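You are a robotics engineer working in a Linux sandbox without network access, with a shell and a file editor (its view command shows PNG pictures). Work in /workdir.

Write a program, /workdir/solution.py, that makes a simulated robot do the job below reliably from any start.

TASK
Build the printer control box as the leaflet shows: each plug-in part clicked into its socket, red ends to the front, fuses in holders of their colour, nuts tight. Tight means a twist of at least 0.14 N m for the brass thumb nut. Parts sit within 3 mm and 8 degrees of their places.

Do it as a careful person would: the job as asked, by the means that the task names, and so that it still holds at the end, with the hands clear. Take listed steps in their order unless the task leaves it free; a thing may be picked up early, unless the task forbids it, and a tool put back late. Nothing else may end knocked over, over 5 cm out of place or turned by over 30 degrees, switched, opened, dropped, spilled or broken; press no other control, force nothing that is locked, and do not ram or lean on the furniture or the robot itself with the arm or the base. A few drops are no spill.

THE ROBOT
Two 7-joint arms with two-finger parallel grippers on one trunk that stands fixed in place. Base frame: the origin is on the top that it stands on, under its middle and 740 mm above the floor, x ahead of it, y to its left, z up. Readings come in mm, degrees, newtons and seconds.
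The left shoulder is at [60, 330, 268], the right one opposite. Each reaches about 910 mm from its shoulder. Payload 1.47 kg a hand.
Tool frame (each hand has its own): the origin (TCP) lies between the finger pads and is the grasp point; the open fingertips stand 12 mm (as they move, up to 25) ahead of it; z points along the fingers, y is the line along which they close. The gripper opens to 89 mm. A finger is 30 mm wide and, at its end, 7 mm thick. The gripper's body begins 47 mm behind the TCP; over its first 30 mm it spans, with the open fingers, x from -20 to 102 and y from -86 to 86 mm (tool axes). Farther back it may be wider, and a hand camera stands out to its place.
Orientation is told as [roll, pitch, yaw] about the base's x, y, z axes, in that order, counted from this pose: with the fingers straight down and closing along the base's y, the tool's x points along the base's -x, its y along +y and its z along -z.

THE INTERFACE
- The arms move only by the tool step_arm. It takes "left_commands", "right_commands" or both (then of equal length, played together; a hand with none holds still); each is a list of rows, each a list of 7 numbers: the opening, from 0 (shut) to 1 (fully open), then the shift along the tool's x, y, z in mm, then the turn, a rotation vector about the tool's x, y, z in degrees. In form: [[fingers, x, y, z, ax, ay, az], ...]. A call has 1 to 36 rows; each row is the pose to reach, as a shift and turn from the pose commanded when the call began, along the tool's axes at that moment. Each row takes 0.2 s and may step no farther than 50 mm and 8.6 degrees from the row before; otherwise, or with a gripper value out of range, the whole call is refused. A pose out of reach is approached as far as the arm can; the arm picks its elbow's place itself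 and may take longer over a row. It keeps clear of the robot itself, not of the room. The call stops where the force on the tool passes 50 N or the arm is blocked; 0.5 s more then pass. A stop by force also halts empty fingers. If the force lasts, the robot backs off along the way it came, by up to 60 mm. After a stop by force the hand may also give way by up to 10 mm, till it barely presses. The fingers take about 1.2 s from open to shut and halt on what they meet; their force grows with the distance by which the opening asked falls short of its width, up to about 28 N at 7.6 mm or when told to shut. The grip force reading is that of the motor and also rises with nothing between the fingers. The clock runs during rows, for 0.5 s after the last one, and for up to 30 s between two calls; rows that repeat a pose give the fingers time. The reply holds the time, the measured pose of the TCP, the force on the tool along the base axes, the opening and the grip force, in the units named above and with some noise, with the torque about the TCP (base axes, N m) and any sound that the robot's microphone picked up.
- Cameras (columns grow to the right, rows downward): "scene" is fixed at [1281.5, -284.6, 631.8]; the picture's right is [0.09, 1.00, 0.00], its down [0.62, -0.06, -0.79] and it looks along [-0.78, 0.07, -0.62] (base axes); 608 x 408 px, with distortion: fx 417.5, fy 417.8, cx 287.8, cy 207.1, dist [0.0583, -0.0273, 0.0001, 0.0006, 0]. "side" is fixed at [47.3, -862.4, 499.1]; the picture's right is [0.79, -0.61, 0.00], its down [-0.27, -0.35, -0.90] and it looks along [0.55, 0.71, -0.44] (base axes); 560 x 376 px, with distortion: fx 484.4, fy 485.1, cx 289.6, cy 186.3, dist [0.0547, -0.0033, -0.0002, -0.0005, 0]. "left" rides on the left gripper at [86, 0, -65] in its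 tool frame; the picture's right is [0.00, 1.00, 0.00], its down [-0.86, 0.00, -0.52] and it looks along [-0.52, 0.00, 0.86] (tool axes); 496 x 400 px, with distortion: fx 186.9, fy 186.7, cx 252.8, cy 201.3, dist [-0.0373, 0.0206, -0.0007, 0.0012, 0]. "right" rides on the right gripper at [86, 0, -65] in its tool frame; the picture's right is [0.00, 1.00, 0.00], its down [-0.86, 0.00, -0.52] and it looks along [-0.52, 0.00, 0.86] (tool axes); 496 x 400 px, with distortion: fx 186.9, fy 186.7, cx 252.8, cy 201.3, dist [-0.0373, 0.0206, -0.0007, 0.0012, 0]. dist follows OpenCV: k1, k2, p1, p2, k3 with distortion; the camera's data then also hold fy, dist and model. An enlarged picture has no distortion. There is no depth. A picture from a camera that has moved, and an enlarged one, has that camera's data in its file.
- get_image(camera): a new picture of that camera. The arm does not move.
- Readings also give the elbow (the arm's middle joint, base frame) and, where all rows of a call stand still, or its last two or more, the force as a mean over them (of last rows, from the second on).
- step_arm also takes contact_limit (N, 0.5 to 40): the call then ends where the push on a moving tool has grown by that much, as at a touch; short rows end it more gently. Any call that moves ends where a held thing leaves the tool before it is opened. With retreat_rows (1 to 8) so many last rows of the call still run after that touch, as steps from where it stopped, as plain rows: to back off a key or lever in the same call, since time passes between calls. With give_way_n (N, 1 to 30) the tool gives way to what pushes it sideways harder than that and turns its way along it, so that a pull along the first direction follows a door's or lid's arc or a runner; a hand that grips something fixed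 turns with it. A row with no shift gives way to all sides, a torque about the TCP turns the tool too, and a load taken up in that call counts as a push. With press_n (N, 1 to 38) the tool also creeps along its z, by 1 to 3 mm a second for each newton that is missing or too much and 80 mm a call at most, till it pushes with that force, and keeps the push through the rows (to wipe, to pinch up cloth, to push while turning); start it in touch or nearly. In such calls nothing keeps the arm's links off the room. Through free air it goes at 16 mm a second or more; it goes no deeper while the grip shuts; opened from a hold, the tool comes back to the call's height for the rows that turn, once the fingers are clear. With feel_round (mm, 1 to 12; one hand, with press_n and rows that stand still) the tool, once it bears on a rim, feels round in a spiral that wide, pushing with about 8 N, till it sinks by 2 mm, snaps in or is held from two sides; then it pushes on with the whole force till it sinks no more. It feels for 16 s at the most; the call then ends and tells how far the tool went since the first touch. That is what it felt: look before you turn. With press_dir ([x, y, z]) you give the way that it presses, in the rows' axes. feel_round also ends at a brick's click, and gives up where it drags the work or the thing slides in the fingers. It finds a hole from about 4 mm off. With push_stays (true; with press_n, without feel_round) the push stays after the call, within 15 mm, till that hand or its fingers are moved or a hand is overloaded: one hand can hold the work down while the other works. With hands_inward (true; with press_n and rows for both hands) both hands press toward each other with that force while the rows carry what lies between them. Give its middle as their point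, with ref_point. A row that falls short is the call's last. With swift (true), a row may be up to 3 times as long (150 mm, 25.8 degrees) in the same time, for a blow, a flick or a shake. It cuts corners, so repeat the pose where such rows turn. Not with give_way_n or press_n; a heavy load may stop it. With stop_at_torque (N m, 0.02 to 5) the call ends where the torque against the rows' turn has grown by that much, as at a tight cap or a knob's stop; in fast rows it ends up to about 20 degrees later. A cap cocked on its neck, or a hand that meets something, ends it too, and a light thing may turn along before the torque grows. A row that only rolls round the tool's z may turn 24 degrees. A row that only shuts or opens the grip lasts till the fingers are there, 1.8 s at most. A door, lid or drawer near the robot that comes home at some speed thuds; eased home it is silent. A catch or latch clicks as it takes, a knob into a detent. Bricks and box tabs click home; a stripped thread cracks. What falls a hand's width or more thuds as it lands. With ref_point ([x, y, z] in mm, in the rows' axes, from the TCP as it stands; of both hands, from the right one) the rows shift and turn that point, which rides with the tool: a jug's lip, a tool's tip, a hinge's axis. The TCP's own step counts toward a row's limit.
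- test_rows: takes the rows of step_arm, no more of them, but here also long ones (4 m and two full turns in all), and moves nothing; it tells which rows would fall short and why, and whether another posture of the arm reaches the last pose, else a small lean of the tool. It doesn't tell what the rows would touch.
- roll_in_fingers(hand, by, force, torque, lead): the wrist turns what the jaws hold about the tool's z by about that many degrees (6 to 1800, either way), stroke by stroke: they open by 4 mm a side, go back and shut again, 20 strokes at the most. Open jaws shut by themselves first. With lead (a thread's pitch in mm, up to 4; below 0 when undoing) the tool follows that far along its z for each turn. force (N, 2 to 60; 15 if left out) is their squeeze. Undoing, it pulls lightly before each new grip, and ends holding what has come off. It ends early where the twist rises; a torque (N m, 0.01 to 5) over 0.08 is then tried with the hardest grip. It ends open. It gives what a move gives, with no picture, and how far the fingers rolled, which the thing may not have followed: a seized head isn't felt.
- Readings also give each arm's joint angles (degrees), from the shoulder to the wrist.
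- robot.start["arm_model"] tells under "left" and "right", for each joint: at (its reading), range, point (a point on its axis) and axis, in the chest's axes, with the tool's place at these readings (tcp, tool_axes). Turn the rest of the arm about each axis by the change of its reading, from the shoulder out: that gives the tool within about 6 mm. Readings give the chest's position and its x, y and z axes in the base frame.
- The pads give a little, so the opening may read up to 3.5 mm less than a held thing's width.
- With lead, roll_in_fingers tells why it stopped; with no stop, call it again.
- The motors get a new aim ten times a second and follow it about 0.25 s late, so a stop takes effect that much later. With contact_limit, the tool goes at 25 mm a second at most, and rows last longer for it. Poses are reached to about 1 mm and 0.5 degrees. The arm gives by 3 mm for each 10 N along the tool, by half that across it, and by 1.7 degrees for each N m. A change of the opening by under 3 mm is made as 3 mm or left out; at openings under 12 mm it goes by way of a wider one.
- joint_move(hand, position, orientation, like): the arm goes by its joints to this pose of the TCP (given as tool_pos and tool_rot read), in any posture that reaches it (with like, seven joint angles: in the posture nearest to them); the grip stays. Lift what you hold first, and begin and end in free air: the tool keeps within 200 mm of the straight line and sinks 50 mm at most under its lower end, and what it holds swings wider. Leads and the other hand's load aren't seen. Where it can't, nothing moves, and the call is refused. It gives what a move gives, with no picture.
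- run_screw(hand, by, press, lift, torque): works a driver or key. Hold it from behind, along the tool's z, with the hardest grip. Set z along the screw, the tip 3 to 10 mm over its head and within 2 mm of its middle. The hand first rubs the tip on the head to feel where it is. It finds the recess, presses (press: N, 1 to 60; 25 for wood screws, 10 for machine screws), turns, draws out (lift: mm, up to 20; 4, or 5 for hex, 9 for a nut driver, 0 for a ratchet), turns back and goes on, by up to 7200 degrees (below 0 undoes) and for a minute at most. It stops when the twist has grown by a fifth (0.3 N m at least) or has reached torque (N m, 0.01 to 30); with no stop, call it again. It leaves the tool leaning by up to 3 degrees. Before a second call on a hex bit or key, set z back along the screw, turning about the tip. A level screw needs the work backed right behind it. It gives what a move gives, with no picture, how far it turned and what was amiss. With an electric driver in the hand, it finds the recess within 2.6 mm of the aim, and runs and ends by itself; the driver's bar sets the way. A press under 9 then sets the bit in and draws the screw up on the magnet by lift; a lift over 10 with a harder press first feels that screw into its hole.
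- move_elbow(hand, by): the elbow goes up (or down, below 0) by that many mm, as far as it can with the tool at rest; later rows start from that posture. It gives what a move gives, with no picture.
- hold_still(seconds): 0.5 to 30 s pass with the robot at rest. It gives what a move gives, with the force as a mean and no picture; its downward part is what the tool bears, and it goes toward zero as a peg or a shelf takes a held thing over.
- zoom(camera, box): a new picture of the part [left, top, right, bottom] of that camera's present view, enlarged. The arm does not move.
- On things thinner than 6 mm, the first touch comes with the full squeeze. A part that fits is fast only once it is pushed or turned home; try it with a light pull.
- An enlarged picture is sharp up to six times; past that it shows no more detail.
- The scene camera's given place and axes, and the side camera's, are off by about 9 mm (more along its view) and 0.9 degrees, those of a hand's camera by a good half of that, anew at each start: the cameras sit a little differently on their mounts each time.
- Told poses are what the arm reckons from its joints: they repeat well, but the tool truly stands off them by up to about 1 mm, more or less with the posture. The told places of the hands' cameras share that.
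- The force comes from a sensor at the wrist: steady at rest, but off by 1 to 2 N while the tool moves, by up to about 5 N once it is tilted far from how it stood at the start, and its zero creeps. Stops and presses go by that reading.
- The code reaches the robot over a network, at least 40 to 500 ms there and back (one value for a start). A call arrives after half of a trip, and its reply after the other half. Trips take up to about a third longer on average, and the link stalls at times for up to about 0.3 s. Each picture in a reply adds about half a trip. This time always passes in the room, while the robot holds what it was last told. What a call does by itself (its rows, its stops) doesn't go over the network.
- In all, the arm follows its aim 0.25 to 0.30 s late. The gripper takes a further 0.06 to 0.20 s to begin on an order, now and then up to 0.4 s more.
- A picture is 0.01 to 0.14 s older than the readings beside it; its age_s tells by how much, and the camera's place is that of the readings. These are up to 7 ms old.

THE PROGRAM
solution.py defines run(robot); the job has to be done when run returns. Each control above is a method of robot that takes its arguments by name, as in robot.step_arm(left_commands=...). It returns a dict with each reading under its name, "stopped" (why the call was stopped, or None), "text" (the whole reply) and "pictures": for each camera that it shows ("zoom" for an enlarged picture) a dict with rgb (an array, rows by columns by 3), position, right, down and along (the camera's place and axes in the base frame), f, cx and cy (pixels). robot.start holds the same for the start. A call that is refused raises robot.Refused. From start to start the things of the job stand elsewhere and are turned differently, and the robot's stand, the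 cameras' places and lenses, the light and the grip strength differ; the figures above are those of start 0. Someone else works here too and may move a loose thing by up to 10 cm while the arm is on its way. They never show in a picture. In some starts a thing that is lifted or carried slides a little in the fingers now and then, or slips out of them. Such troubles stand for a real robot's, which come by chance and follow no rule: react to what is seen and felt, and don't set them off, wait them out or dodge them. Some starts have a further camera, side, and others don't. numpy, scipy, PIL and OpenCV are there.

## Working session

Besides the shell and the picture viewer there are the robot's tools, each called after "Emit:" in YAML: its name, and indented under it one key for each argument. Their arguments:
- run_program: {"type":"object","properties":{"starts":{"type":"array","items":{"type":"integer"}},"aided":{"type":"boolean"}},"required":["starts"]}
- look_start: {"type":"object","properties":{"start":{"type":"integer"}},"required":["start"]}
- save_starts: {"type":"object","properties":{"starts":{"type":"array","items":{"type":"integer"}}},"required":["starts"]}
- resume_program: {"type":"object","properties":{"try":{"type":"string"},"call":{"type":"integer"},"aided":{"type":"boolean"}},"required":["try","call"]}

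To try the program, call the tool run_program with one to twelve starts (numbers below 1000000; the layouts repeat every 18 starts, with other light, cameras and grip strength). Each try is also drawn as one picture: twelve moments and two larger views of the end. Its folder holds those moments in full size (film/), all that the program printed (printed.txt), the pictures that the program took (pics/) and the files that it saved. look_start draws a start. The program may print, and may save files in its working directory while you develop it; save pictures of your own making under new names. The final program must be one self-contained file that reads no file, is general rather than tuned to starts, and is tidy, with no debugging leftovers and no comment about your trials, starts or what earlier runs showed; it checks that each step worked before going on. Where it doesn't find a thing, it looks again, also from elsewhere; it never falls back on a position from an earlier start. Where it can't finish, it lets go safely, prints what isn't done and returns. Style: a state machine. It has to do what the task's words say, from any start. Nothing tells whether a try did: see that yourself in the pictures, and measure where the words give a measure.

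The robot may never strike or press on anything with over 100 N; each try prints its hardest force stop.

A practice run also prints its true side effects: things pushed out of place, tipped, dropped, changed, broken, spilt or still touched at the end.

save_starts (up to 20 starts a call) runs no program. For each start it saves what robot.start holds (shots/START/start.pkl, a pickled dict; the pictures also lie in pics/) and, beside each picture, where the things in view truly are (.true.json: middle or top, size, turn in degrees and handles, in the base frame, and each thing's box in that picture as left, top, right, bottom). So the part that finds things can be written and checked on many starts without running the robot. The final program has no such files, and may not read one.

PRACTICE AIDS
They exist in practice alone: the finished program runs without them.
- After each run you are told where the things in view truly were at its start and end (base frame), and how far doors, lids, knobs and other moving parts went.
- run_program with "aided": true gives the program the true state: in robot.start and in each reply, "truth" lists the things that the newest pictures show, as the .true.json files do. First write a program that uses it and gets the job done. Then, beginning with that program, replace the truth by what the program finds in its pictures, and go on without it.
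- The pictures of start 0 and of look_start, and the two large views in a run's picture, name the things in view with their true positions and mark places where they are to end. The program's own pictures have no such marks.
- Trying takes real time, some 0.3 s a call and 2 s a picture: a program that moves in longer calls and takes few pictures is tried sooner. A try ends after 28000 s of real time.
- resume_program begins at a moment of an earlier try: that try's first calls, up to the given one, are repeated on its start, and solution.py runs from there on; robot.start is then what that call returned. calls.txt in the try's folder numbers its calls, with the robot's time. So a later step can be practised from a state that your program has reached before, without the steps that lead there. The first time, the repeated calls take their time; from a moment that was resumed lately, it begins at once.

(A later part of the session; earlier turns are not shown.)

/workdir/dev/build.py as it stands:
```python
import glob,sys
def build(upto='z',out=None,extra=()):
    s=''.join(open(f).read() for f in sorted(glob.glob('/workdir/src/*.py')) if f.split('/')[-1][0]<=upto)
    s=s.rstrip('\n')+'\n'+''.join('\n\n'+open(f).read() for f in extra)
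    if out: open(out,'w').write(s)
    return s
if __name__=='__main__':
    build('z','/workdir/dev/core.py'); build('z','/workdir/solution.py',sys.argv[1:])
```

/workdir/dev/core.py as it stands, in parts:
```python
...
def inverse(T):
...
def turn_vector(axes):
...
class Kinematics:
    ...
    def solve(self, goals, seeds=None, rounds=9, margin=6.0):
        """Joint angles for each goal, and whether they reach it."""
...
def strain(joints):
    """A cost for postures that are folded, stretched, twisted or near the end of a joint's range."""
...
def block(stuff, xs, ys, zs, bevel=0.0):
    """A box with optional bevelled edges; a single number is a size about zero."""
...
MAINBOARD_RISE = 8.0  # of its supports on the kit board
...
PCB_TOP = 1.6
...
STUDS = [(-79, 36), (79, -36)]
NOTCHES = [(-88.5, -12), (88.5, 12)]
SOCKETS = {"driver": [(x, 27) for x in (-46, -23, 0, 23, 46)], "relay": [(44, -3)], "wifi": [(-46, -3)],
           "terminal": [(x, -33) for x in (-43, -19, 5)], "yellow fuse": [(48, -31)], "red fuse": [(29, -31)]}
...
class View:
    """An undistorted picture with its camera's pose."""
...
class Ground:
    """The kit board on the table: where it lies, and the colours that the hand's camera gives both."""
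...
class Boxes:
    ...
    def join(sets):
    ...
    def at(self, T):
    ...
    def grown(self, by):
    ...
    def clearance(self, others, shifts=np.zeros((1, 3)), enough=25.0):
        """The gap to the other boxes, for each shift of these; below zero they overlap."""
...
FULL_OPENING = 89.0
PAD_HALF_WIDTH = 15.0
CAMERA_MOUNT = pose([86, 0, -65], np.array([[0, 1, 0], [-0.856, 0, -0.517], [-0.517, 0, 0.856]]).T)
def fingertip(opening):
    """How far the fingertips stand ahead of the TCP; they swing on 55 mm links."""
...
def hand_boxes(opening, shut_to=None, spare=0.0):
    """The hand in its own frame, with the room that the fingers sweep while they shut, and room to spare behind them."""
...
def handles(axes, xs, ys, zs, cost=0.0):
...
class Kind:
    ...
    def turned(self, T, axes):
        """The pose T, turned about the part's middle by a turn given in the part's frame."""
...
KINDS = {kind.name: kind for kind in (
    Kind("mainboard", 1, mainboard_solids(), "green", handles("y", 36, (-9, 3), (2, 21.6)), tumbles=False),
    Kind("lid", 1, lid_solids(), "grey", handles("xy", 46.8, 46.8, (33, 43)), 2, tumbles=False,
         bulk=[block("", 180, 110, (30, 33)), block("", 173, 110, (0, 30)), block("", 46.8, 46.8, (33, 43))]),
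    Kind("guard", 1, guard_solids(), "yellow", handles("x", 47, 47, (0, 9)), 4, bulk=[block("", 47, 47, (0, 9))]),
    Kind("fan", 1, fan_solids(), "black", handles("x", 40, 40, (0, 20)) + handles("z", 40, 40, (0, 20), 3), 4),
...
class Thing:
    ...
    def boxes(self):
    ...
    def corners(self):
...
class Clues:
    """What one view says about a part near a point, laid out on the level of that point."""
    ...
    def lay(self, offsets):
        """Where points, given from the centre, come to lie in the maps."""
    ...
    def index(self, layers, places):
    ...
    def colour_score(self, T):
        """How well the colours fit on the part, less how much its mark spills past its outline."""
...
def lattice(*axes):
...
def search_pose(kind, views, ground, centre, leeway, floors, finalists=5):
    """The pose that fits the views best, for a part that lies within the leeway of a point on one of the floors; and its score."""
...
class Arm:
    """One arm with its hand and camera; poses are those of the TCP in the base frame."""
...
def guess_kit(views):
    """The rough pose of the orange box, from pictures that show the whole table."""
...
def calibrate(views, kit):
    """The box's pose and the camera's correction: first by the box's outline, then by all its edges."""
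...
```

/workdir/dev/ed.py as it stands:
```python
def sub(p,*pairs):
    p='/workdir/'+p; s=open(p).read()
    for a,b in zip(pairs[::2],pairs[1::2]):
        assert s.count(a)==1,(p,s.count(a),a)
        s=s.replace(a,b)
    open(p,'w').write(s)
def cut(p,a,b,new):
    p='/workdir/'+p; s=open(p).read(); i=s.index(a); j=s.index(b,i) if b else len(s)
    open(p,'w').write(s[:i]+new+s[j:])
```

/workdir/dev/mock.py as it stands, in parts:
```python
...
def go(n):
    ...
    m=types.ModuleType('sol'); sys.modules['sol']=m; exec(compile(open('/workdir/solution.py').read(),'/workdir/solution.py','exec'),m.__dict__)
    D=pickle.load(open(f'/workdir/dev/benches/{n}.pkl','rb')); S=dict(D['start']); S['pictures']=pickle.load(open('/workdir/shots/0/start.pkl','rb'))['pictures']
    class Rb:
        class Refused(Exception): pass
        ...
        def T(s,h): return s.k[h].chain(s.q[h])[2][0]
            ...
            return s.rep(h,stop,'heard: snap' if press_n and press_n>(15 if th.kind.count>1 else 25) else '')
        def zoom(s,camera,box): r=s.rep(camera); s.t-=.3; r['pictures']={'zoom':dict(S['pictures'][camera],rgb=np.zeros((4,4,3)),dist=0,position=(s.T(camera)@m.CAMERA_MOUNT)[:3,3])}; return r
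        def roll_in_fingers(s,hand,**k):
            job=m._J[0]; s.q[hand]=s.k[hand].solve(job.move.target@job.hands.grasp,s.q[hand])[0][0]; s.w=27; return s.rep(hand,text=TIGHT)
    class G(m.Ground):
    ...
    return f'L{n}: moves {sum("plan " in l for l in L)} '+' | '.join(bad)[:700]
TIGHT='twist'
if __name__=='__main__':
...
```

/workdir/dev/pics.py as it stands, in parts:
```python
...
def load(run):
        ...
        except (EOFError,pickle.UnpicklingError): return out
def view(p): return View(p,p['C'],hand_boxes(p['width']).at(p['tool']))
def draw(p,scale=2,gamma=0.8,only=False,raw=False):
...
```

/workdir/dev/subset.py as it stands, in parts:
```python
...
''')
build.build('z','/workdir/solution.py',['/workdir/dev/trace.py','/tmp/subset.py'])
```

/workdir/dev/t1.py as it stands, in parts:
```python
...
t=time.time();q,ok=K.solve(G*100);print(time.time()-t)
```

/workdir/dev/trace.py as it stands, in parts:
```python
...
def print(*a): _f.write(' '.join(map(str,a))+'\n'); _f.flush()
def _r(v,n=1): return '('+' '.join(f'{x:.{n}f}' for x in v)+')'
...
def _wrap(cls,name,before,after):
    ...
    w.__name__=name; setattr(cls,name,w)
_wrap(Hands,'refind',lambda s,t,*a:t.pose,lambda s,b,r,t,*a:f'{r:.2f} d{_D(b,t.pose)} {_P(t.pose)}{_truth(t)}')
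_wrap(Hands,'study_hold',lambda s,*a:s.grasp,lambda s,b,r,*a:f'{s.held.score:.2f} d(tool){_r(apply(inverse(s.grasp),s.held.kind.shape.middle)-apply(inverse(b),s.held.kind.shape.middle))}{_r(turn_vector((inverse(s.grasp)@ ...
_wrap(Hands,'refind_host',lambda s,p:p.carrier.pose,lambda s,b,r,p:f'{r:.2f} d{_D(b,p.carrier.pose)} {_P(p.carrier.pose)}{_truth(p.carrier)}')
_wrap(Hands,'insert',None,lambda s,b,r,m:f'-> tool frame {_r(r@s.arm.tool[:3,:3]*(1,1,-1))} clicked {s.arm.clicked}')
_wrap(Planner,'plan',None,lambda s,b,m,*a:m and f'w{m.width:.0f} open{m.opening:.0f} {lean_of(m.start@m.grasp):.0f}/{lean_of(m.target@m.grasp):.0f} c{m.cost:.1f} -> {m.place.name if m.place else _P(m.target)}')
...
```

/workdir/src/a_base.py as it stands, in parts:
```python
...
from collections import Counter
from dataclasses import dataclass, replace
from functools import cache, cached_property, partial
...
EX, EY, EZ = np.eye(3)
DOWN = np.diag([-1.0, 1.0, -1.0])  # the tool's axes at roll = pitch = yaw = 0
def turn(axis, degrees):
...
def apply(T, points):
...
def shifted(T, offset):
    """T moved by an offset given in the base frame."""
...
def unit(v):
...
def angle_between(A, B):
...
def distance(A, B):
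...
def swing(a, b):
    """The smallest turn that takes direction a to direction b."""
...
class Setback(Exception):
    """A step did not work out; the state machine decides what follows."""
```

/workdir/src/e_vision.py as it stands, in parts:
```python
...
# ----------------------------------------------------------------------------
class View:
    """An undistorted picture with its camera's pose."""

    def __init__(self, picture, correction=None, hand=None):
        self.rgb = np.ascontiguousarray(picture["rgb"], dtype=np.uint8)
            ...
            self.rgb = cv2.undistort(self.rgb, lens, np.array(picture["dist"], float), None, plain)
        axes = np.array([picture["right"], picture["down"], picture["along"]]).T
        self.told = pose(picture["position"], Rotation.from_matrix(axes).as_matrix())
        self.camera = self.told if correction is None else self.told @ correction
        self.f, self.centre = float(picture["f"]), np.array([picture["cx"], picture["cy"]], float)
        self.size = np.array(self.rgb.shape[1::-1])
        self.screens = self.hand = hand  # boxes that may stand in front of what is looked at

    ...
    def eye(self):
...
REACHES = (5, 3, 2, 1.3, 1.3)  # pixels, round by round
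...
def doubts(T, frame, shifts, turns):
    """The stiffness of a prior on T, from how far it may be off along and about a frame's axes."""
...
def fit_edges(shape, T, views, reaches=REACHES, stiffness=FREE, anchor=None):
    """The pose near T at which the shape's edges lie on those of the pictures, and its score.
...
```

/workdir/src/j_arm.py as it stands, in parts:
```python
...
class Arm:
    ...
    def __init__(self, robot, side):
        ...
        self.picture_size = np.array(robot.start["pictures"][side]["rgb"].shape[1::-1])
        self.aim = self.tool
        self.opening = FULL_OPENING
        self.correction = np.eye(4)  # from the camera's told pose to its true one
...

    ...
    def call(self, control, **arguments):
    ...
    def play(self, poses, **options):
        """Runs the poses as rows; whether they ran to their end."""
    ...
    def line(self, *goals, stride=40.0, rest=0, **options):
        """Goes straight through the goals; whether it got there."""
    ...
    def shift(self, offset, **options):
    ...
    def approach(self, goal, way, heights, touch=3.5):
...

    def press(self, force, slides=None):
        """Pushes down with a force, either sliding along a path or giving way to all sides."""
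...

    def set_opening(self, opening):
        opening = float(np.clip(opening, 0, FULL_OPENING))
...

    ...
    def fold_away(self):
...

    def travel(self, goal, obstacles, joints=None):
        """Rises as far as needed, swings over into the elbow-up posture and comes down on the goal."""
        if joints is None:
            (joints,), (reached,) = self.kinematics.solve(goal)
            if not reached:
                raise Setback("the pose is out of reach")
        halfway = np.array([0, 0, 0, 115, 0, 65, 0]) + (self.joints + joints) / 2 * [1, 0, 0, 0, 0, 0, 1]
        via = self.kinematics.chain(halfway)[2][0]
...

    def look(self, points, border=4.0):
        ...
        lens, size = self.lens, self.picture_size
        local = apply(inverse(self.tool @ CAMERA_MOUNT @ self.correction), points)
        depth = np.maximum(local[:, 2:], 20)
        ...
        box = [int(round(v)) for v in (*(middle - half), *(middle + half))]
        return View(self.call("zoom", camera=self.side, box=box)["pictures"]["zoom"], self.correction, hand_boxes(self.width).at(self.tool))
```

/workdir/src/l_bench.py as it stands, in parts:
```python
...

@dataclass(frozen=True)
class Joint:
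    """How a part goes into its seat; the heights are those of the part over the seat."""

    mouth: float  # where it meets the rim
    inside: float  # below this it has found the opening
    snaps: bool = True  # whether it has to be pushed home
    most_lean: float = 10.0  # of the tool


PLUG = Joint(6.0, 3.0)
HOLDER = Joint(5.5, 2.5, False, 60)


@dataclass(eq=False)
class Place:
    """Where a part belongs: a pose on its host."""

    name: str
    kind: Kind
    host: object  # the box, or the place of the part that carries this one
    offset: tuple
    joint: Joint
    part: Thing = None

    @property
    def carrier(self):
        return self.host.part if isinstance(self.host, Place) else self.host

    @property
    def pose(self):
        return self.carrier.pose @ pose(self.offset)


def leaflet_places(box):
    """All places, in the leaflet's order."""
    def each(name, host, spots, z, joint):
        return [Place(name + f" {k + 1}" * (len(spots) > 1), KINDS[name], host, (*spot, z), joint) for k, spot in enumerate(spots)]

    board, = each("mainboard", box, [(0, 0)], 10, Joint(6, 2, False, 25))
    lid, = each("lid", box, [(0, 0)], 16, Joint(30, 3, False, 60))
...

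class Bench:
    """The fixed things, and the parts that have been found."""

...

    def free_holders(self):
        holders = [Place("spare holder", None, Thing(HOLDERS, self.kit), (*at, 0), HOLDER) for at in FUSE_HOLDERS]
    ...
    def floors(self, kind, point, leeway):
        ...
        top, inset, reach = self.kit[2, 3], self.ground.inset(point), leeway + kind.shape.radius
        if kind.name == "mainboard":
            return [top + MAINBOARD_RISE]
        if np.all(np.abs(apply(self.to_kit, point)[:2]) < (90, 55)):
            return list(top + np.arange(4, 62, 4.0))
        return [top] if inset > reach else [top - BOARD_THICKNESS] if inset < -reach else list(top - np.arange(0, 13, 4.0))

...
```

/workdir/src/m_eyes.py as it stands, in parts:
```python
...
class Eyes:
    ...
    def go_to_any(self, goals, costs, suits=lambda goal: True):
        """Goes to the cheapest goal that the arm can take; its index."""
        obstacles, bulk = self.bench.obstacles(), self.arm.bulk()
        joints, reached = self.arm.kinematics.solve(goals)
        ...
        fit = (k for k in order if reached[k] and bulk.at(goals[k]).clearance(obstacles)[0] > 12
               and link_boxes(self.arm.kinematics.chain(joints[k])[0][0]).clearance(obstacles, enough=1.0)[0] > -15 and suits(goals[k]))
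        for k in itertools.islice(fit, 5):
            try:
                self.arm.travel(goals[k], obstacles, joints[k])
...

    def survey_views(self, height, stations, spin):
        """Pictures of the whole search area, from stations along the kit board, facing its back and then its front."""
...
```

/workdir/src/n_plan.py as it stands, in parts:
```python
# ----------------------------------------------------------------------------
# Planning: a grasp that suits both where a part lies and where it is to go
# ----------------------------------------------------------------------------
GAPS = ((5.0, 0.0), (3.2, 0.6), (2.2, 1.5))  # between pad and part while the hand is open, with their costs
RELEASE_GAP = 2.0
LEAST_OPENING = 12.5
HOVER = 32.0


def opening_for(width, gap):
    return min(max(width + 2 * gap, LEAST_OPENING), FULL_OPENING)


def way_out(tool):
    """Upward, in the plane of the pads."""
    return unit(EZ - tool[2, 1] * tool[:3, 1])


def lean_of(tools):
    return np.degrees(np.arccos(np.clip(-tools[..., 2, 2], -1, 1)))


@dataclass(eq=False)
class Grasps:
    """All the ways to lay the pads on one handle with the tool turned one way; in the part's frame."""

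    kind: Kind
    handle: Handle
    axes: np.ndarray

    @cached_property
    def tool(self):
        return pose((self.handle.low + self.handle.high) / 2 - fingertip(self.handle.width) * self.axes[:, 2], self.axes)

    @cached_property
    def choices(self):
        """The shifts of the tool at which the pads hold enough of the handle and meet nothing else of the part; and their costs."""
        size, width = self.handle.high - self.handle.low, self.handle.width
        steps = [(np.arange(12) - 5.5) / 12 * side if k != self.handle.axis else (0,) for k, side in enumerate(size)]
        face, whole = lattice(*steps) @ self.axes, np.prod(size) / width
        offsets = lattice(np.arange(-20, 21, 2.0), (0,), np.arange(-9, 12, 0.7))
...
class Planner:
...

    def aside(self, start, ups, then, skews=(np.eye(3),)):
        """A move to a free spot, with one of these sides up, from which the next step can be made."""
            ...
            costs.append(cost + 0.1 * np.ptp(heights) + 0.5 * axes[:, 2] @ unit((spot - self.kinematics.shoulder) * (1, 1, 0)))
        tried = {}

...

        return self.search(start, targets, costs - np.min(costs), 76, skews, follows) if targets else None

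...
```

```bash
cd /workdir/dev && OMP_NUM_THREADS=1 python3 - <<'EOF'
from pics import *
P=load('018_start0')
for p in P[0:4]+P[7:11]+P[14:18]: print(p['n'],p['tool'][:3,3],np.array(p['position']),(inverse(p['tool'])@view(p).told)[:3,3])
import glob
for n in (0,1,8):
  S=pickle.load(open(f'/workdir/shots/{n}/start.pkl','rb'))
  class R: start=S
  a=Arm(R,'right'); M=inverse(a.tool)@View(S['pictures']['right']).told; print(M[:3,3],turn_vector((inverse(CAMERA_MOUNT)@M)[:3,:3]),S['pictures']['right']['along'])
EOF
```

```text
0 [ 523.8 -210.7  104.1] [ 437.6 -210.3  169.9] [ 86.2    0.33 -65.8 ]
1 [ 523.8 -210.7  104.1] [ 437.6 -210.3  169.9] [ 86.2    0.33 -65.8 ]
2 [ 523.8 -210.7  104.1] [ 437.6 -210.3  169.9] [ 86.2    0.33 -65.8 ]
3 [ 523.8 -210.7  104.1] [ 437.6 -210.3  169.9] [ 86.2    0.33 -65.8 ]
7 [ 532.1 -219.6  103.8] [ 531.9 -305.9  169.6] [ 86.19   0.16 -65.95]
8 [ 532.1 -219.6  103.8] [ 532.  -305.9  169.7] [ 86.18   0.06 -66.05]
9 [ 532.1 -219.6  103.8] [ 532.  -305.9  169.6] [ 86.19   0.06 -65.95]
10 [ 532.1 -219.6  103.8] [ 531.9 -305.9  169.6] [ 86.19   0.16 -65.95]
14 [ 540.6 -210.5  103.8] [ 626.8 -210.4  169.9] [ 86.2    0.02 -66.1 ]
15 [ 540.6 -210.5  103.8] [ 626.8 -210.5  169.9] [ 86.2    0.12 -66.1 ]
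16 [ 540.6 -210.5  103.8] [ 626.8 -210.4  169.9] [ 86.2    0.02 -66.1 ]
17 [ 540.6 -210.5  103.8] [ 626.8 -210.4  169.9] [ 86.2    0.02 -66.1 ]
[ 86.18   0.2  -66.05] [ 0.05 -0.01 -0.02] [ 0.52 -0.   -0.86]
[ 86.3   -0.08 -66.2 ] [-0.01  0.06  0.02] [ 0.52 -0.   -0.86]
[ 86.3   -0.15 -66.4 ] [ 0.09 -0.02 -0.02] [ 0.52  0.   -0.86]
```

```bash
cd /workdir/dev && OMP_NUM_THREADS=1 python3 - <<'EOF'
from pics import *
for r in sorted(glob.glob('/workdir/runs/01[67]*')):
    P=load(r.split('/')[-1]); M=np.array([(inverse(p['tool'])@view(p).told)[:3,3] for p in P]); 
    rep=[np.linalg.norm(np.subtract(a['position'],b['position'])) for a,b in zip(P,P[1:]) if np.all(a['tool']==b['tool'])]
    L=[l.split() for l in open(r+'/calls.txt')]; dt=np.median([float(b[1])-float(a[1]) for a,b in zip(L,L[1:]) if a[3]==b[3]=='zoom'])
    print(r[-11:],M.mean(0),M.std(0),'between pics',np.percentile(rep,[50,90,100]),'zoom dt',round(dt,2))
EOF
head -c 700 ../runs/020_start1/pics/238_zoom.json
```

```text
/016_start0 [ 86.26   0.16 -66.23] [0.21 0.42 0.3 ] between pics [0.   0.1  0.22] zoom dt 0.7
/016_start1 [ 86.21   0.06 -66.06] [0.26 0.24 0.22] between pics [0.   0.14 0.24] zoom dt 0.45
016_start13 [ 85.6    0.26 -63.99] [0.21 0.35 0.28] between pics [0.   0.1  0.22] zoom dt 0.5
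016_start15 [ 86.3    0.28 -66.3 ] [0.11 0.31 0.49] between pics [0.1  0.18 0.36] zoom dt 0.4
/016_start4 [ 86.26   0.27 -66.3 ] [0.26 0.32 0.41] between pics [0.1  0.22 0.24] zoom dt 0.6
/016_start8 [ 85.52   0.51 -64.13] [0.27 0.38 0.39] between pics [0.   0.2  0.32] zoom dt 0.4
/016_start9 [ 86.23   0.14 -66.04] [0.19 0.37 0.26] between pics [0.1  0.24 0.42] zoom dt 0.1
/017_start0 [ 86.34   0.01 -66.19] [0.2  0.26 0.41] between pics [0.   0.12 0.92] zoom dt 0.7
/017_start1 [ 86.29   0.02 -66.05] [0.28 0.23 0.31] between pics [0.   0.19 0.45] zoom dt 0.5
017_start15 [ 86.38   0.18 -66.01] [0.37 0.44 0.41] between pics [0.1  0.28 0.47] zoom dt 0.4
/017_start8 [ 85.7    0.27 -64.06] [0.31 0.29 0.25] between pics [0.1  0.14 0.85] zoom dt 0.4
/017_start9 [ 86.33   0.15 -66.08] [0.25 0.23 0.28] between pics [0.1  0.22 0.42] zoom dt 0.1
{"position": [659.8, -302.1, 133.8], "right": [-0.1401, -0.9901, -0.0029], "down": [-0.8425, 0.1177, 0.5257], "along": [-0.5202, 0.0762, -0.8507], "f": 915.1, "cx": 247.3, "cy": 302.1, "age_s": 0.049}
```

```bash
cd /workdir
PYTHONPATH=dev python3 - <<'EOF'
from ed import *
sub('src/a_base.py','''what follows."""

''','''what follows."""


class Lost(Setback):
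    """The part is not where it should be, and has to be searched for."""

''')
sub('src/j_arm.py','''        self.aim = self.tool
        self.opening''','''        self.mount = inverse(self.tool) @ told_pose(self.lens)
        self.aim = self.tool
        self.opening''',
'''    def travel(self, goal, obstacles, joints=None):
        """Rises as far as needed, swings over into the elbow-up posture and comes down on the goal."""
        if joints is None:
            (joints,), (reached,) = self.kinematics.solve(goal)
            if not reached:
                raise Setback("the pose is out of reach")
''','''    def travel(self, goal, obstacles, like):
        """Rises as far as needed, swings over into a posture like the given one and comes down on the goal."""
        (joints,), (reached,) = self.kinematics.solve(goal, like, margin=3.0)
        if not reached:
            raise Setback("the pose is out of reach")
''','self.tool @ CAMERA_MOUNT @ self.correction','self.tool @ self.mount @ self.correction',
'''        return View(self.call("zoom", camera=self.side, box=box)["pictures"]["zoom"], self.correction, hand_boxes(self.width).at(self.tool))
''','''        picture = self.call("zoom", camera=self.side, box=box)["pictures"]["zoom"]
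        return View(picture, self.correction, told_pose(picture) @ inverse(self.mount), self.width)
''')
cut('src/j_arm.py','    def press(','    def set_opening','''    def press(self, force, path=()):
        """Pushes down with a force, either sliding along a level path or giving way to all sides."""
        options = {"press_n": float(np.clip(force + self.idle_force[2], 1, 38)), "press_dir": (-self.aim[2, :3]).tolist()}
        if len(path):
            self.play([pose((x, y, self.aim[2, 3]), self.aim[:3, :3]) for x, y, _ in path], **options)
        else:
            self.play([self.aim] * 6, give_way_n=1.5, **options)

''')
sub('src/e_vision.py','''class View:
''','''def told_pose(picture):
    axes = np.array([picture["right"], picture["down"], picture["along"]]).T
    return pose(picture["position"], Rotation.from_matrix(axes).as_matrix())


class View:
''','correction=None, hand=None):','correction=None, tool=None, opening=0.0):','''        axes = np.array([picture["right"], picture["down"], picture["along"]]).T
        self.told = pose(picture["position"], Rotation.from_matrix(axes).as_matrix())
''','''        self.told, self.tool = told_pose(picture), tool
''','''        self.screens = self.hand = hand  #''','''        self.hand = None if tool is None else hand_boxes(opening).at(tool)
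        self.screens = self.hand  #''')
sub('dev/pics.py',"hand_boxes(p['width']).at(p['tool']))","p['tool'],p['width'])")

sub('src/m_eyes.py','self.bench.obstacles(), self.arm.bulk()','self.bench.obstacles(), hand_boxes(FULL_OPENING, self.arm.width)',
'''joints[k])
                return k''','''joints[k])
                self.arm.set_opening(FULL_OPENING)
                return k''','"""Goes to the cheapest goal that the arm can take; its index."""','"""Goes to the cheapest goal that the arm can take and opens the fingers out of the view; the goal\'s index."""')
cut('src/m_eyes.py','    def survey_views',None,'''    def survey_views(self, area, height, spin):
        """Pictures of an area, tile by tile, from stations along the kit board, facing its back and then its front."""
        kit, views, size = self.bench.kit, [], area[1] - area[0]
        counts = np.ceil(size / (0.85 * height + 35))
        tiles = lattice(*(low + (np.arange(count) + 0.5) * side / count for low, side, count in zip(area[0], size, counts)), (0,))
        count = np.ceil(size[0] / (1.4 * height))
        stations = area[:, 0].mean() + 0.88 * size[0] * ((np.arange(count) + 0.5) / count - 0.5)
        shares = np.linspace(1, 0.4, 9)
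        for x, facing in [(x, 1) for x in stations] + [(x, -1) for x in stations[::-1]]:
            spot = np.array([x, 0.4 * area[:, 1].mean() - 35 * facing, 0])
            goals = [kit @ pose(share * spot + height * EZ, turn(EZ, 90 * facing + spin) @ DOWN) for share in shares]
            try:
                self.go_to_any(goals, -1000 * shares, lambda goal: np.linalg.norm((goal[:3, 3] - self.arm.kinematics.shoulder)[:2]) > 235)
            except Setback:
                continue
            views.append(self.arm.look(apply(kit, tiles), 200))
            for tile in tiles:
                if np.linalg.norm((apply(kit, tile) - views[-1].eye)[:2]) < height + 110:
                    views.append(self.arm.look(apply(kit, block("", *(size / counts + 6), (-12, 0)).corners + tile), 0))
        if not views:
            raise Setback("there is no place to look from")
        return views


''')

cut('src/l_bench.py','@dataclass(frozen=True)\nclass Joint','class Bench','''@dataclass(frozen=True)
class Joint:
    """How a part goes into its seat; the heights are those of the part over the seat."""

    fit: str  # loose, snug (pushed home), snap (pushed until it clicks) or thread
    mouth: float  # where it meets the rim
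    inside: float  # below this it has found the opening
    most_lean: float = 10.0  # of the tool


PLUG = Joint("snap", 6.0, 3.6)
HOLDER = Joint("loose", 5.5, 3.0, 60)


@dataclass(eq=False)
class Place:
    """Where a part belongs: a pose on its host."""

    name: str
    kind: Kind
    host: object  # the box, or the place of the part that carries this one
    offset: tuple
    joint: Joint
    part: Thing = None

    @property
    def carrier(self):
        return self.host.part if isinstance(self.host, Place) else self.host

    @property
    def pose(self):
        return self.carrier.pose @ pose(self.offset)

    def seat_for(self, thing):
        """Of the poses that a part may have here, the one nearest to its own."""
        return min((thing.kind.turned(self.pose, axes) for axes in thing.kind.symmetries), key=partial(angle_between, thing.pose))

    def has(self, thing, height):
        """Whether a part stands straight in this place, at most so far above its seat."""
        seat = self.seat_for(thing)
        offset = thing.middle - apply(seat, thing.kind.shape.middle)
        rises = thing.corners[:, 2] - apply(seat, thing.kind.shape.hull)[:, 2]
        return np.hypot(*offset[:2]) < 2.5 and angle_between(seat, thing.pose) < 9 and -3 < offset[2] < height and np.ptp(rises) < 3


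def leaflet_places(box):
    """All places, in the leaflet's order."""
    def each(name, host, spots, z, joint):
        return [Place(name + f" {k + 1}" * (len(spots) > 1), KINDS[name], host, (*spot, z), joint) for k, spot in enumerate(spots)]

    board, = each("mainboard", box, [(0, 0)], 10, Joint("loose", 6, 2, 25))
    lid, = each("lid", box, [(0, 0)], 16, Joint("loose", 30, 2.5, 60))
    plugs = [place for name, spots in SOCKETS.items() for place in each(name, board, spots, PCB_TOP, PLUG)]
    return [board, *plugs, *each("grommet", box, NOTCHES, 24, Joint("snug", 22, 12)), lid,
            *each("nut", box, STUDS, 48.6, Joint("thread", 12, 8, 1)),
            *each("fan", lid, [(0, 0)], 33, Joint("snap", 10, 6)), *each("guard", lid, [(0, 0)], 46.5, Joint("snap", 6.5, 4))]


''')
sub('src/l_bench.py','''        if kind.name == "mainboard":
            return [top + MAINBOARD_RISE]
        if np.all(np.abs(apply(self.to_kit, point)[:2]) < (90, 55)):
            return list(top + np.arange(4, 62, 4.0))
''','''        if np.all(np.abs(apply(self.to_kit, point)[:2]) < (95, 60)):
            return list(top + np.arange(4, 62, 4.0))
        if kind.name == "mainboard":
            return list(top + MAINBOARD_RISE - np.arange(0, 9 if inset > 0 else 21, 4.0))
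''','''    def free_holders(self):''','''    def loose(self):
        return [thing for thing in self.things if all(place.part is not thing for place in self.places)]

    def free_holders(self):''')

cut('src/n_plan.py','    def aside(','        tried = {}','''    def lay_out(self, ups):
        """Poses of the part on the free spots with one of these sides up, and their costs."""
        targets, costs = [], []
        for up, (spot, cost), yaw in itertools.product(ups, self.spots, range(0, 360, 20)):
            axes = turn(EZ, yaw) @ swing(up, EZ)
            heights = self.kind.shape.hull @ axes[2]
            targets.append(pose(spot - axes @ self.kind.shape.middle * (1, 1, 0) - heights.min() * EZ, axes))
            costs.append(cost + 0.1 * np.ptp(heights) + 0.5 * axes[:, 2] @ unit((spot - self.kinematics.shoulder) * (1, 1, 0)))
        return np.array(targets).reshape(-1, 4, 4), np.array(costs) - min(costs, default=0)

    def put_back(self, move, joints):
        """The move, ended on a free spot instead, with the part lying as it lay."""
        targets, costs = self.lay_out([move.start[2, :3]])
        ends, reached = self.kinematics.solve(targets @ move.grasp, margin=12.0)
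        hand = hand_boxes(move.opening, move.width)
        for k in np.argsort(costs + strain(ends) + 0.01 * np.abs(ends - joints).max(1)):
            if reached[k] and hand.at(targets[k] @ move.grasp).clearance(self.standing)[0] > 4 and self.arm_is_clear(ends[k]):
                return replace(move, target=targets[k], postures=(joints, ends[k]), place=None)
        return replace(move, target=move.start, postures=move.postures[::-1], place=None)

    def aside(self, start, ups, then, skews=(np.eye(3),)):
        """A move to a free spot, with one of these sides up, from which the next step can be made."""
        targets, costs = self.lay_out(ups)
''')
sub('src/n_plan.py','costs - np.min(costs), 76, skews, follows) if targets else','costs, 76, skews, follows) if len(targets) else')

open('src/o_hands.py','w').write('''# ----------------------------------------------------------------------------
# Handling: taking a part, setting it down, fitting it and pushing it home
# ----------------------------------------------------------------------------
WORLD = np.eye(4)
WIGGLE = np.array([min(k / 12, 1, (22 - k) / 3) * turn(EZ, 45 * k) @ EX for k in range(1, 23)])  # a spiral out and back in
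SLIDES = lattice((0,), (0,), (-1.5, -3, -5, -8))
TILTS = (0, -8, 8, -18, 18)
THREAD_LEAD = 0.8
NUT_TORQUE = 0.22  # N m; tight is 0.14


class Hands:
    def __init__(self, arm, bench):
        self.arm, self.bench = arm, bench
        self.held = None  # the part between the fingers
        self.grasp = None  # the tool in its frame
        self.width = 0.0

    def rise(self, by=HOVER):
        self.arm.shift(by * way_out(self.arm.aim), stride=10)

    def refind(self, thing, shifts=(3, 3, 0.3), turns=(1, 1, 3)):
        """Moves a part to where one more picture shows it; whether it does."""
        view = self.arm.look(thing.corners, 10)
        self.bench.screen([view], [thing])
        found, edges = fit_edges(thing.kind.shape, thing.pose, [view], (8,) + REACHES, doubts(thing.pose, WORLD, shifts, turns), thing.pose)
        thing.score = edges + 0.5 * Clues(view, self.bench.ground, thing.kind, thing.middle, 0).colour_score(found)
        if edges < 0.22 or thing.score < FOUND - 0.1:
            return False
        thing.pose = found
        return True

    def refind_host(self, place):
        host = place.carrier
        view = self.arm.look(host.corners, 4)
        others = [thing.boxes.grown(0.5) for thing in self.bench.things if thing is not host]
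        view.screens = Boxes.join([view.hand.grown(1), *others] + [self.bench.box.boxes] * (host is not self.bench.box))
        prior = doubts(host.pose, WORLD, (2, 2, 0.4), (0.1, 0.1, 1))
        starts = [shifted(host.pose, 1.2 * way) for way in (0 * EX, EX, -EX, EY, -EY)]
        found, host.score = max((fit_edges(host.kind.shape, T, [view], REACHES, prior, host.pose) for T in starts), key=lambda fit: fit[1])
        if host.score > 0.3:
            host.pose = found

    def grip(self, thing, move):
        arm, tool = self.arm, thing.pose @ move.grasp
        out = way_out(tool)
        top = np.max((thing.corners - apply(tool, fingertip(move.opening) * EZ)) @ out) + PAD_HALF_WIDTH * abs(tool[2, 0])
        short = arm.approach(tool, out, (np.clip(top + 2, 7, HOVER - 4), 3, 0))
        if short > 3:
            raise Setback(f"the fingers met something {short:.0f} mm above their grasp")
        if arm.stopped:
            arm.shift(0.7 * out)
        arm.set_opening(0)
        self.held, self.width = thing, move.width
        self.grasp = move.grasp @ pose(apply(inverse(tool), arm.tool[:3, 3]) * (1, 0, 1))
        if not (self.holds_squarely() if move.place else self.holds()):
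            self.let_go()
            raise Setback("the fingers did not shut on the part as planned")

    def holds(self):
        return self.arm.width > 2

    def holds_squarely(self):
        return -3.5 < self.arm.width - self.width < 1.8

    def study_hold(self):
        """Measures how the part sits in the fingers; it may have slid down or tilted."""
        arm, thing = self.arm, self.held
        thing.pose = arm.tool @ inverse(self.grasp)
        if not self.holds():
            raise Lost("the part has slipped out of the fingers")
        view = arm.look(thing.corners, 7)
        expected, pads = view.tool @ inverse(self.grasp), view.tool @ pose((0, 0, fingertip(arm.width) - 4))

        def fit(T, sag, handicap):
            found, score = fit_edges(thing.kind.shape, T, [view], (8, 6) + REACHES, doubts(T, view.tool, (2, 2, sag), (0.3, 8, 0.3)), T)
            return found, score - handicap

        fits = [fit(shifted(pads @ pose(axes=turn(EY, tilt)) @ inverse(pads) @ expected, slide), 3, 0.08) for slide in SLIDES for tilt in TILTS]
        thing.pose, thing.score = max(fits + [fit(expected, 0.3, 0)], key=lambda fit: fit[1])
        if thing.score > 0.2:
            self.grasp = inverse(thing.pose) @ view.tool
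        arm.load = thing.kind.boxes.at(inverse(self.grasp))

    def lift(self):
        self.arm.shift(6 * way_out(self.arm.aim), stride=3)
        self.rise()
        self.study_hold()

    def carry(self, move, height):
        self.arm.travel(shifted(move.target @ self.grasp, height * EZ), self.bench.obstacles([self.held]), move.postures[1])
        self.study_hold()

    def let_go(self):
        """Opens the fingers as far as there is room, up to 5 mm a side."""
        arm, others = self.arm, self.bench.standing([self.held])
        self.held.pose = arm.tool @ inverse(self.grasp)
        gaps = [gap for gap in (5, 4, 3) if hand_boxes(arm.width + 2 * gap).at(arm.tool).clearance(others)[0] > 1]
        self.held = arm.load = None
        if not arm.opening:
            arm.set_opening(opening_for(arm.width, max(gaps, default=RELEASE_GAP)))

    def insert(self, place):
        """Lowers the held part into a place; where it meets the rim, it is wiggled until it sinks in."""
        arm, joint = self.arm, place.joint
        if not self.holds_squarely() or self.held.score < 0.2:
            raise Setback("the part does not sit squarely in the fingers")
        self.refind_host(place)
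        goal = place.seat_for(self.held) @ self.grasp
        rim = arm.approach(goal, EZ, (joint.mouth + 6, joint.mouth + 2, joint.mouth - 3, -4))
        for force, radius in ((3, 1.6), (9, 0), (4, 2.6), (14, 0), (19, 0)):
            height = arm.tool[2, 3] - goal[2, 3]
            if height < joint.inside or arm.clicked or not self.holds():
                break
            if radius and height > rim - 1.5:
                arm.press(force, goal[:3, 3] + radius * WIGGLE)
            elif not radius and (force < 15 or height < rim - 1.5):
                arm.press(force if joint.fit in ("snap", "snug") else 5)
        if not self.holds():
            raise Lost("the part has slipped out of the fingers")
        return arm.clicked or arm.tool[2, 3] - goal[2, 3] < joint.inside

    def push(self, forces):
        """Pushes down harder and harder until a click is heard, and eases off."""
        for force in forces:
            if not self.arm.clicked:
                self.arm.press(force)
        self.arm.press(1)

    def push_home(self, thing, forces):
        """Pushes on the part's top with shut fingers."""
        arm, handle = self.arm, thing.kind.handles[0]
        top = apply(thing.pose, (*(handle.low + handle.high)[:2] / 2, handle.high[2]))
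        tool = pose(top + fingertip(0) * EZ, swing(arm.aim[:3, 2], -EZ) @ arm.aim[:3, :3])
        arm.set_opening(0)
        if not -3.5 < arm.approach(tool, EZ, (12, 5, -4)) < 5:
            raise Setback("the fingertips did not meet the part's top where it should be")
        self.push(forces)
        self.rise()

    def tighten(self, seat):
        """Rolls the nut down its stud until the twist says that it is tight."""
        arm, lowest = self.arm, (seat @ self.grasp)[2, 3]
        for _ in range(8):
            arm.call("roll_in_fingers", hand=arm.side, by=900, force=20, torque=NUT_TORQUE, lead=THREAD_LEAD)
            arm.aim, arm.opening, height = arm.tool, arm.width, arm.tool[2, 3] - lowest
            if not self.holds():
                raise Lost("the nut has come off its stud")
            if "rose to the torque asked for" in (arm.stopped or ""):
                return
            if height < -1:
                arm.shift(-height * EZ)
        raise Setback("the nut does not get tight")


''')

open('src/p_job.py','w').write('''# ----------------------------------------------------------------------------
# The job, as a state machine: each state does one step and returns the next
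# ----------------------------------------------------------------------------
SURVEYS = ((250, 0), (175, 25), (215, -30), (160, -10))  # heights and spins of the hand
PATIENCE = 12  # setbacks that one place may have


class Job:
    def __init__(self, robot):
        self.robot = robot
        self.arms = [Arm(robot, side) for side in ("left", "right")]
        self.arm = self.bench = self.eyes = self.hands = None
        self.place = self.thing = self.move = None
        self.setbacks = Counter()  # by place and by part
        self.surveys = itertools.cycle(SURVEYS)
        self.area = SEARCH_AREA  # where to search next
        self.bearings = []  # from which parts have been looked at
        self.doubted = None  # where the hand's camera last missed a part from above

    def run(self):
        state = self.find_box
        while state:
            try:
                state = state()
            except Setback as setback:
                print(f"{self.place.name if self.place else 'setting up'}: {setback}")
                self.setbacks.update({self.place, self.thing})
                state = partial(self.recover, setback) if self.setbacks[self.place] < PATIENCE else self.finish

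    def find_box(self):
        """Finds the box, gives the work to the arm in front of it and calibrates that hand's camera on it."""
        pictures, tries = self.robot.start["pictures"], self.setbacks[None]
        if tries:
            pictures = {name: self.robot.get_image(camera=name)["pictures"][name] for name in pictures}
        kit = guess_kit([View(picture) for picture in pictures.values()])
        shoulders = [arm.kinematics.shoulder for arm in self.arms]
        self.arm, idle = sorted(self.arms, key=lambda arm: apply(inverse(kit), arm.kinematics.shoulder)[1])
        idle.fold_away()
        kit, correction, score = calibrate(Eyes(self.arm, Bench(kit, shoulders)).box_views(25 * (tries % 3)), kit)
        if score < 0.35:
            raise Setback("the box does not show clearly")
        self.arm.correction, self.bench = correction, Bench(kit, shoulders)
        self.eyes, self.hands = Eyes(self.arm, self.bench), Hands(self.arm, self.bench)
        return self.search

    def search(self):
        """Looks over the table for the parts that are unaccounted for, each time from elsewhere."""
        views = self.eyes.survey_views(self.area, *next(self.surveys))
        self.area = SEARCH_AREA
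        self.bench.ground = self.bench.ground or Ground(self.bench.kit, views)
        self.bench.discover(views)
        if not self.place and len(self.bench.things) < sum(kind.count for kind in KINDS.values()) and self.setbacks[None] < 2:
            raise Setback("not all parts are in view")
        return self.choose

    def choose(self):
        """Takes up the leaflet's next place, and a part for it."""
        self.place, self.thing = next((place for place in self.bench.places if not place.part), None), None
        if not self.place:
            return self.finish
        loose = [thing for thing in self.bench.loose() if thing.kind is self.place.kind]
        if not loose:
            raise Lost("no such part is in view")
        self.thing = min(loose, key=lambda thing: (distance(thing.pose, self.place.pose) > 25, self.setbacks[thing] // 2, -thing.score))
        return self.inspect

    def inspect(self):
        """Looks closely at how the part lies."""
        thing, views = self.thing, []
        for leeway in (10, 20):
            views += self.eyes.close_views(thing, self.bearings)
            self.bench.screen(views, [thing])
            floors = self.bench.floors(thing.kind, thing.middle, leeway)
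            found, thing.score = search_pose(thing.kind, views, self.bench.ground, thing.middle, leeway, floors)
            if thing.score > FOUND + 0.2:
                break
        if thing.score < FOUND:
            self.bench.mistaken.append(thing)
            raise Lost("the part is not where it was seen")
        thing.pose = found
        return self.plan

    def plan(self):
        """Works out the part's next move; a neighbour that is in the way is moved first."""
        thing, planner = self.thing, Planner(self.arm.kinematics, self.bench, self.thing)
        self.move = planner.plan(self.place, thing.pose) if thing.kind is self.place.kind else planner.elsewhere(thing.pose)
        if self.move:
            return self.reach
        gaps = {other: other.boxes.clearance(thing.boxes, enough=60.0)[0] for other in self.bench.loose() if other is not thing}
        neighbours = [other for other in gaps if gaps[other] < 60 and self.setbacks[other] < self.setbacks[thing]]
        if not neighbours:
            raise Setback("no grasp reaches the part")
        self.thing = min(neighbours, key=gaps.get)
        self.setbacks.update({self.place, self.thing})
        return self.inspect

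    def reach(self):
        """Brings the open fingers over the part and makes sure that it is still there."""
        thing, move, tool = self.thing, self.move, self.move.start @ self.move.grasp
        as_gripped = inverse(thing.pose) @ move.start
        self.arm.set_opening(move.opening)
        self.arm.travel(shifted(tool, HOVER * way_out(tool)), self.bench.obstacles(), move.postures[0])
        confirmed = self.doubted is not None and np.linalg.norm(self.doubted - thing.middle) < 3
        if not self.hands.refind(thing) and not confirmed:
            self.doubted = thing.middle
            return self.inspect
        thing.pose = thing.pose @ as_gripped
        return self.grip

    def grip(self):
        self.hands.grip(self.thing, self.move)
        self.arm.clicked = False
        if self.move.place is self.place and self.place.has(self.thing, self.place.joint.inside):
            return self.seat
        self.hands.lift()
        return self.insert if self.move.place else self.set_down

    def set_down(self):
        self.hands.carry(self.move, 25)
        if self.arm.approach(self.move.target @ self.hands.grasp, EZ, (3, -6), 2.5) > 12:
            raise Setback("the part met something above the board")
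        self.hands.let_go()
        self.hands.rise()
        return self.inspect if self.thing.kind is self.place.kind else self.choose

    def insert(self):
        place = self.move.place
        self.hands.carry(self.move, place.joint.mouth + 12)
        for _ in range(3):
            if self.hands.insert(place):
                return self.seat
            self.arm.press(1)
            self.arm.shift(14 * EZ, stride=3)
            self.hands.study_hold()
        raise Setback("the part does not find its way in")

    def seat(self):
        """Presses the held part onto its seat, or screws it down, and lets go."""
        place, fit = self.move.place, self.move.place.joint.fit
        self.hands.push((10, 20) if fit in ("snap", "snug") else (5,))
        if fit == "thread":
            self.hands.tighten(place.seat_for(self.thing))
        self.hands.let_go()
        self.hands.rise()
        if place is not self.place:
            return self.inspect
        return self.push_home if fit in ("snap", "snug") and not self.arm.clicked else self.verify

    def push_home(self):
        self.hands.push_home(self.thing, (22, 30, 38) if self.place.joint.fit == "snap" else (22, 32))
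        return self.verify

    def verify(self):
        """A part counts as fitted once it is seen on its seat, or was heard to click in there."""
        thing, place = self.thing, self.place
        clicked = place.joint.fit == "snap" and self.arm.clicked
        self.arm.set_opening(max(self.arm.opening, 44))
        thing.pose = seat = place.seat_for(thing)
        seen = self.hands.refind(thing, (0.7, 0.7, 3), (3, 3, 3)) and place.has(thing, 1.8)
        if not clicked and not seen:
            raise Setback("the part is not seen on its seat")
        if not clicked and place.joint.fit == "snap" and self.setbacks[place] < 2:
            raise Setback("the part did not click")
        place.part, thing.pose = thing, thing.pose if seen else seat
        return self.choose

    def recover(self, setback):
        """Puts down what the hand holds, or searches for what has gone astray."""
        if not self.hands:
            return self.find_box
        if self.hands.held and self.hands.holds():
            self.hands.rise(20)
            self.move = Planner(self.arm.kinematics, self.bench, self.thing).put_back(self.move, self.arm.joints)
            return self.set_down
        trail = [self.thing.middle] if self.thing and isinstance(setback, Lost) else []
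        if self.hands.held:
            trail = [self.move.start[:3, 3], self.arm.tool[:3, 3]]
            self.hands.let_go()
        if self.arm.bulk().at(self.arm.tool).clearance(self.bench.obstacles())[0] < 12:
            self.hands.rise()
        if trail:
            self.bench.things.remove(self.thing)
            self.thing, trail = None, apply(self.bench.to_kit, trail)[:, :2]
            self.area = np.clip([trail.min(0) - 135, trail.max(0) + 135], *SEARCH_AREA)
        return self.choose if self.thing else self.search

    def finish(self):
        """Lets go, takes the hand clear and tells what is not done."""
        if self.hands:
            with suppress(Setback):
                if self.hands.held and self.hands.holds():
                    self.recover(None)()
            with suppress(Setback):
                if self.hands.held:
                    self.arm.shift(-200 * EZ, stride=4, contact_limit=3)
                    self.hands.let_go()
                self.hands.rise()
                self.arm.line(self.arm.raised(self.arm.aim, self.bench.kit[2, 3] + 220))
        undone = [place.name for place in (self.bench.places if self.bench else leaflet_places(None)) if not place.part]
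        print(f"Not done: {', '.join(undone)}." if undone else "The control box is built.")


def run(robot):
    Job(robot).run()
''')
EOF
```

```text
(no output)
```

```bash
cd /workdir && PYTHONPATH=dev python3 - <<'EOF'
from ed import *
sub('src/a_base.py','from dataclasses','from contextlib import suppress\nfrom dataclasses')
sub('src/p_job.py','''            self.doubted = thing.middle
            return self.inspect
''','''            self.doubted = thing.middle
            raise Setback("the part is not seen under the hand")
''','thing, thing.pose if seen else seat','thing, seat',
'''            self.hands.rise(20)
            self.move = Planner(self.arm.kinematics, self.bench, self.thing).put_back(self.move, self.arm.joints)
            return self.set_down
''','''            return self.put_back
''','''    def insert(self):''','''    def put_back(self):
        self.hands.rise(20)
        self.move = Planner(self.arm.kinematics, self.bench, self.thing).put_back(self.move, self.arm.joints)
        return self.set_down()

    def insert(self):''','self.recover(None)()','self.put_back()')
sub('dev/trace.py',"lambda s,b,r,t,*a:f'{r:.2f} d","lambda s,b,r,t,*a:f'{r} {t.score:.2f} d","lambda s,b,r,p:f'{r:.2f} d","lambda s,b,r,p:f'{p.carrier.score:.2f} d",
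"lambda s,b,r,m:f'-> tool frame {_r(r@s.arm.tool[:3,:3]*(1,1,-1))} clicked {s.arm.clicked}')","lambda s,b,r,p:f'{r} calls {_n[0]-b} off{_r((s.arm.tool-p.seat_for(s.held)@s.grasp)[:3,3]@s.arm.tool[:3,:3]*(1,1,-1))}')",
"_wrap(Hands,'insert',None","_wrap(Hands,'insert',lambda *a:_n[0]")
sub('dev/mock.py',"TIGHT='twist'","TIGHT='the twist at the wrist rose to the torque asked for'","s.rep(hand,text=TIGHT)","s.rep(hand,TIGHT)",
"S['pictures']=pickle.load(open('/workdir/shots/0/start.pkl','rb'))['pictures']","S['pictures']=pickle.load(open(f'/workdir/shots/{n}/start.pkl','rb'))['pictures']",
"position=(s.T(camera)@m.CAMERA_MOUNT)[:3,3])}","**cam(s.T(camera)))}",
"    class Rb:","""    def cam(T): T=T@m.CAMERA_MOUNT; return dict(position=T[:3,3],right=T[:3,0],down=T[:3,1],along=T[:3,2])
    for h in('left','right'): S['pictures'][h].update(cam(m.pose(S[h+'_tool_pos'],m.Rotation.from_euler('xyz',S[h+'_tool_rot'],degrees=True).as_matrix()@m.DOWN)))
    class Rb:""")
EOF
python3 dev/build.py dev/trace.py && time OMP_NUM_THREADS=1 python3 dev/mock.py
```

```text
L0: moves 33 The control box is built. | END 1627.0244207439762 cpu 18.894981318
L1: moves 35 The control box is built. | END 1706.0832413101125 cpu 22.988249259
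L2: moves 36 The control box is built. | END 1760.4552328799828 cpu 20.495371621
L3: moves 22 driver 5: the pose is out of reach | driver 5: the pose is out of reach | driver 5: the pose is out of reach | driver 5: the pose is out of reach | driver 5: the pose is out of reach | driver 5: the pose is out of reach | driver 5: the pose is out of reach | driver 5: the pose is out of reach | driver 5: the pose is out of reach | driver 5: the pose is out of reach | driver 5: the pose is out of reach | driver 5: the pose is out of reach | Not done: driver 5, relay, wifi, terminal 1, terminal 2, terminal 3, yellow fuse, red fuse, grommet 1, grommet 2, lid, nut 1, nut 2, fan, guard. | END 656.7416751164859 cpu 24.783739924
L4: moves 32 The control box is built. | END 1588.622603167316 cpu 17.377603165
L6: moves 37 yellow fuse: the pose is out of reach | yellow fuse: the pose is out of reach | yellow fuse: the pose is out of reach | yellow fuse: the pose is out of reach | yellow fuse: the pose is out of reach | yellow fuse: the pose is out of reach | yellow fuse: the pose is out of reach | yellow fuse: the pose is out of reach | yellow fuse: the pose is out of reach | yellow fuse: the pose is out of reach | yellow fuse: the pose is out of reach | yellow fuse: the pose is out of reach | Not done: yellow fuse, red fuse, grommet 1, grommet 2, lid, nut 1, nut 2, fan, guard. | END 1684.0651686682675 cpu 18.553963986
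L7: moves 37 The control box is built. | END 1797.1981274165094 cpu 25.1969194
L8: moves 35 The control box is built. | END 1704.0999982856126 cpu 20.235837248
L9: moves 35 The control box is built. | END 1693.9309020666647 cpu 21.892375094
L10: moves 34 The control box is built. | END 1695.5103452792584 cpu 23.097294572
L11: moves 34 The control box is built. | END 1667.9962133251577 cpu 19.171529226
L12: moves 34 The control box is built. | END 1690.0531068648652 cpu 19.400490962
L13: moves 36 The control box is built. | END 1758.1072430353681 cpu 19.636492452
L14: moves 35 red fuse: the pose is out of reach | The control box is built. | END 1716.8286373013955 cpu 18.081630604
L15: moves 32 The control box is built. | END 1592.9039277671848 cpu 16.941960617
L16: moves 37 The control box is built. | END 1787.6025060192217 cpu 25.274850853
L17: moves 37 The control box is built. | END 1821.2079129528117 cpu 23.804687857
real	3m5.206s
user	5m52.819s
sys	0m3.293s
```

```bash
cd /workdir && for n in 3 6 14; do grep -m1 -B16 "out of reach" /tmp/mock/$n/log.txt | grep -v "pic\|approach" | tail -7| cut -c1-120; done
```

```text
   #340 494s swing_to/swing_to join  (-380.2 -14.9 76.7) F(0.0 -0.1 0.0) w44.0 
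   #341 495s go_to_any/set_opening step  (-380.2 -14.9 76.7) F(0.0 -0.1 0.0) w89.0 
   #343 499s travel/swing_to join  (-378.6 -15.8 76.7) F(0.0 -0.1 0.0) w89.0 
  inspect 1.00 (-378.7 -5.6 -0.2) t104 y174 err(0.1 -1.1 -0.3) tt106
  plan w22 open32 48/45 c11.4 -> (41.8 -110.8 10.3) t90 y80
   #345 500s reach/set_opening step  (-378.6 -15.8 76.7) F(0.0 -0.1 0.0) w31.7 
driver 5: the pose is out of reach
   #767 1185s reach/travel step  (46.3 -127.3 54.2) F(0.0 -0.1 0.0) w29.0 
  refind True 1.05 d(0.0 0.0 0.0)(0.0 0.0 0.0) (66.3 -102.1 2.8) t90 y-0 err(-124.6 -68.3 0.2) tt90
   #772 1192s grip/set_opening step  (46.3 -127.3 22.2) F(0.0 -0.1 0.0) w19.0 
   #773 1193s grip/lift step  (46.3 -127.2 28.2) F(0.0 -0.1 0.0) w19.0 
   #774 1195s lift/rise step  (46.3 -127.2 60.2) F(0.0 -0.1 0.0) w19.0 
  study_hold 0.80 d(tool)(-0.0 -0.0 0.0)(0.0 0.0 -0.0) w19.0 err(-124.6 -68.3 38.2) tt90
yellow fuse: the pose is out of reach
   #733 1114s reach/travel step  (-88.3 130.9 58.4) F(0.1 0.0 0.0) w29.0 
  refind True 1.05 d(0.0 0.0 0.0)(0.0 0.0 0.0) (-61.0 144.5 2.8) t90 y-139 err(-228.4 205.5 -0.2) tt90
   #738 1121s grip/set_opening step  (-88.3 130.9 26.4) F(0.1 0.0 0.0) w19.0 
   #739 1122s grip/lift step  (-88.3 130.9 32.4) F(0.1 0.0 0.0) w19.0 
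   #740 1124s lift/rise step  (-88.3 130.9 64.4) F(0.1 0.0 0.0) w19.0 
  study_hold 0.80 d(tool)(0.0 -0.0 0.0)(-0.0 -0.0 0.0) w19.0 err(-228.4 205.5 37.8) tt90
red fuse: the pose is out of reach
```

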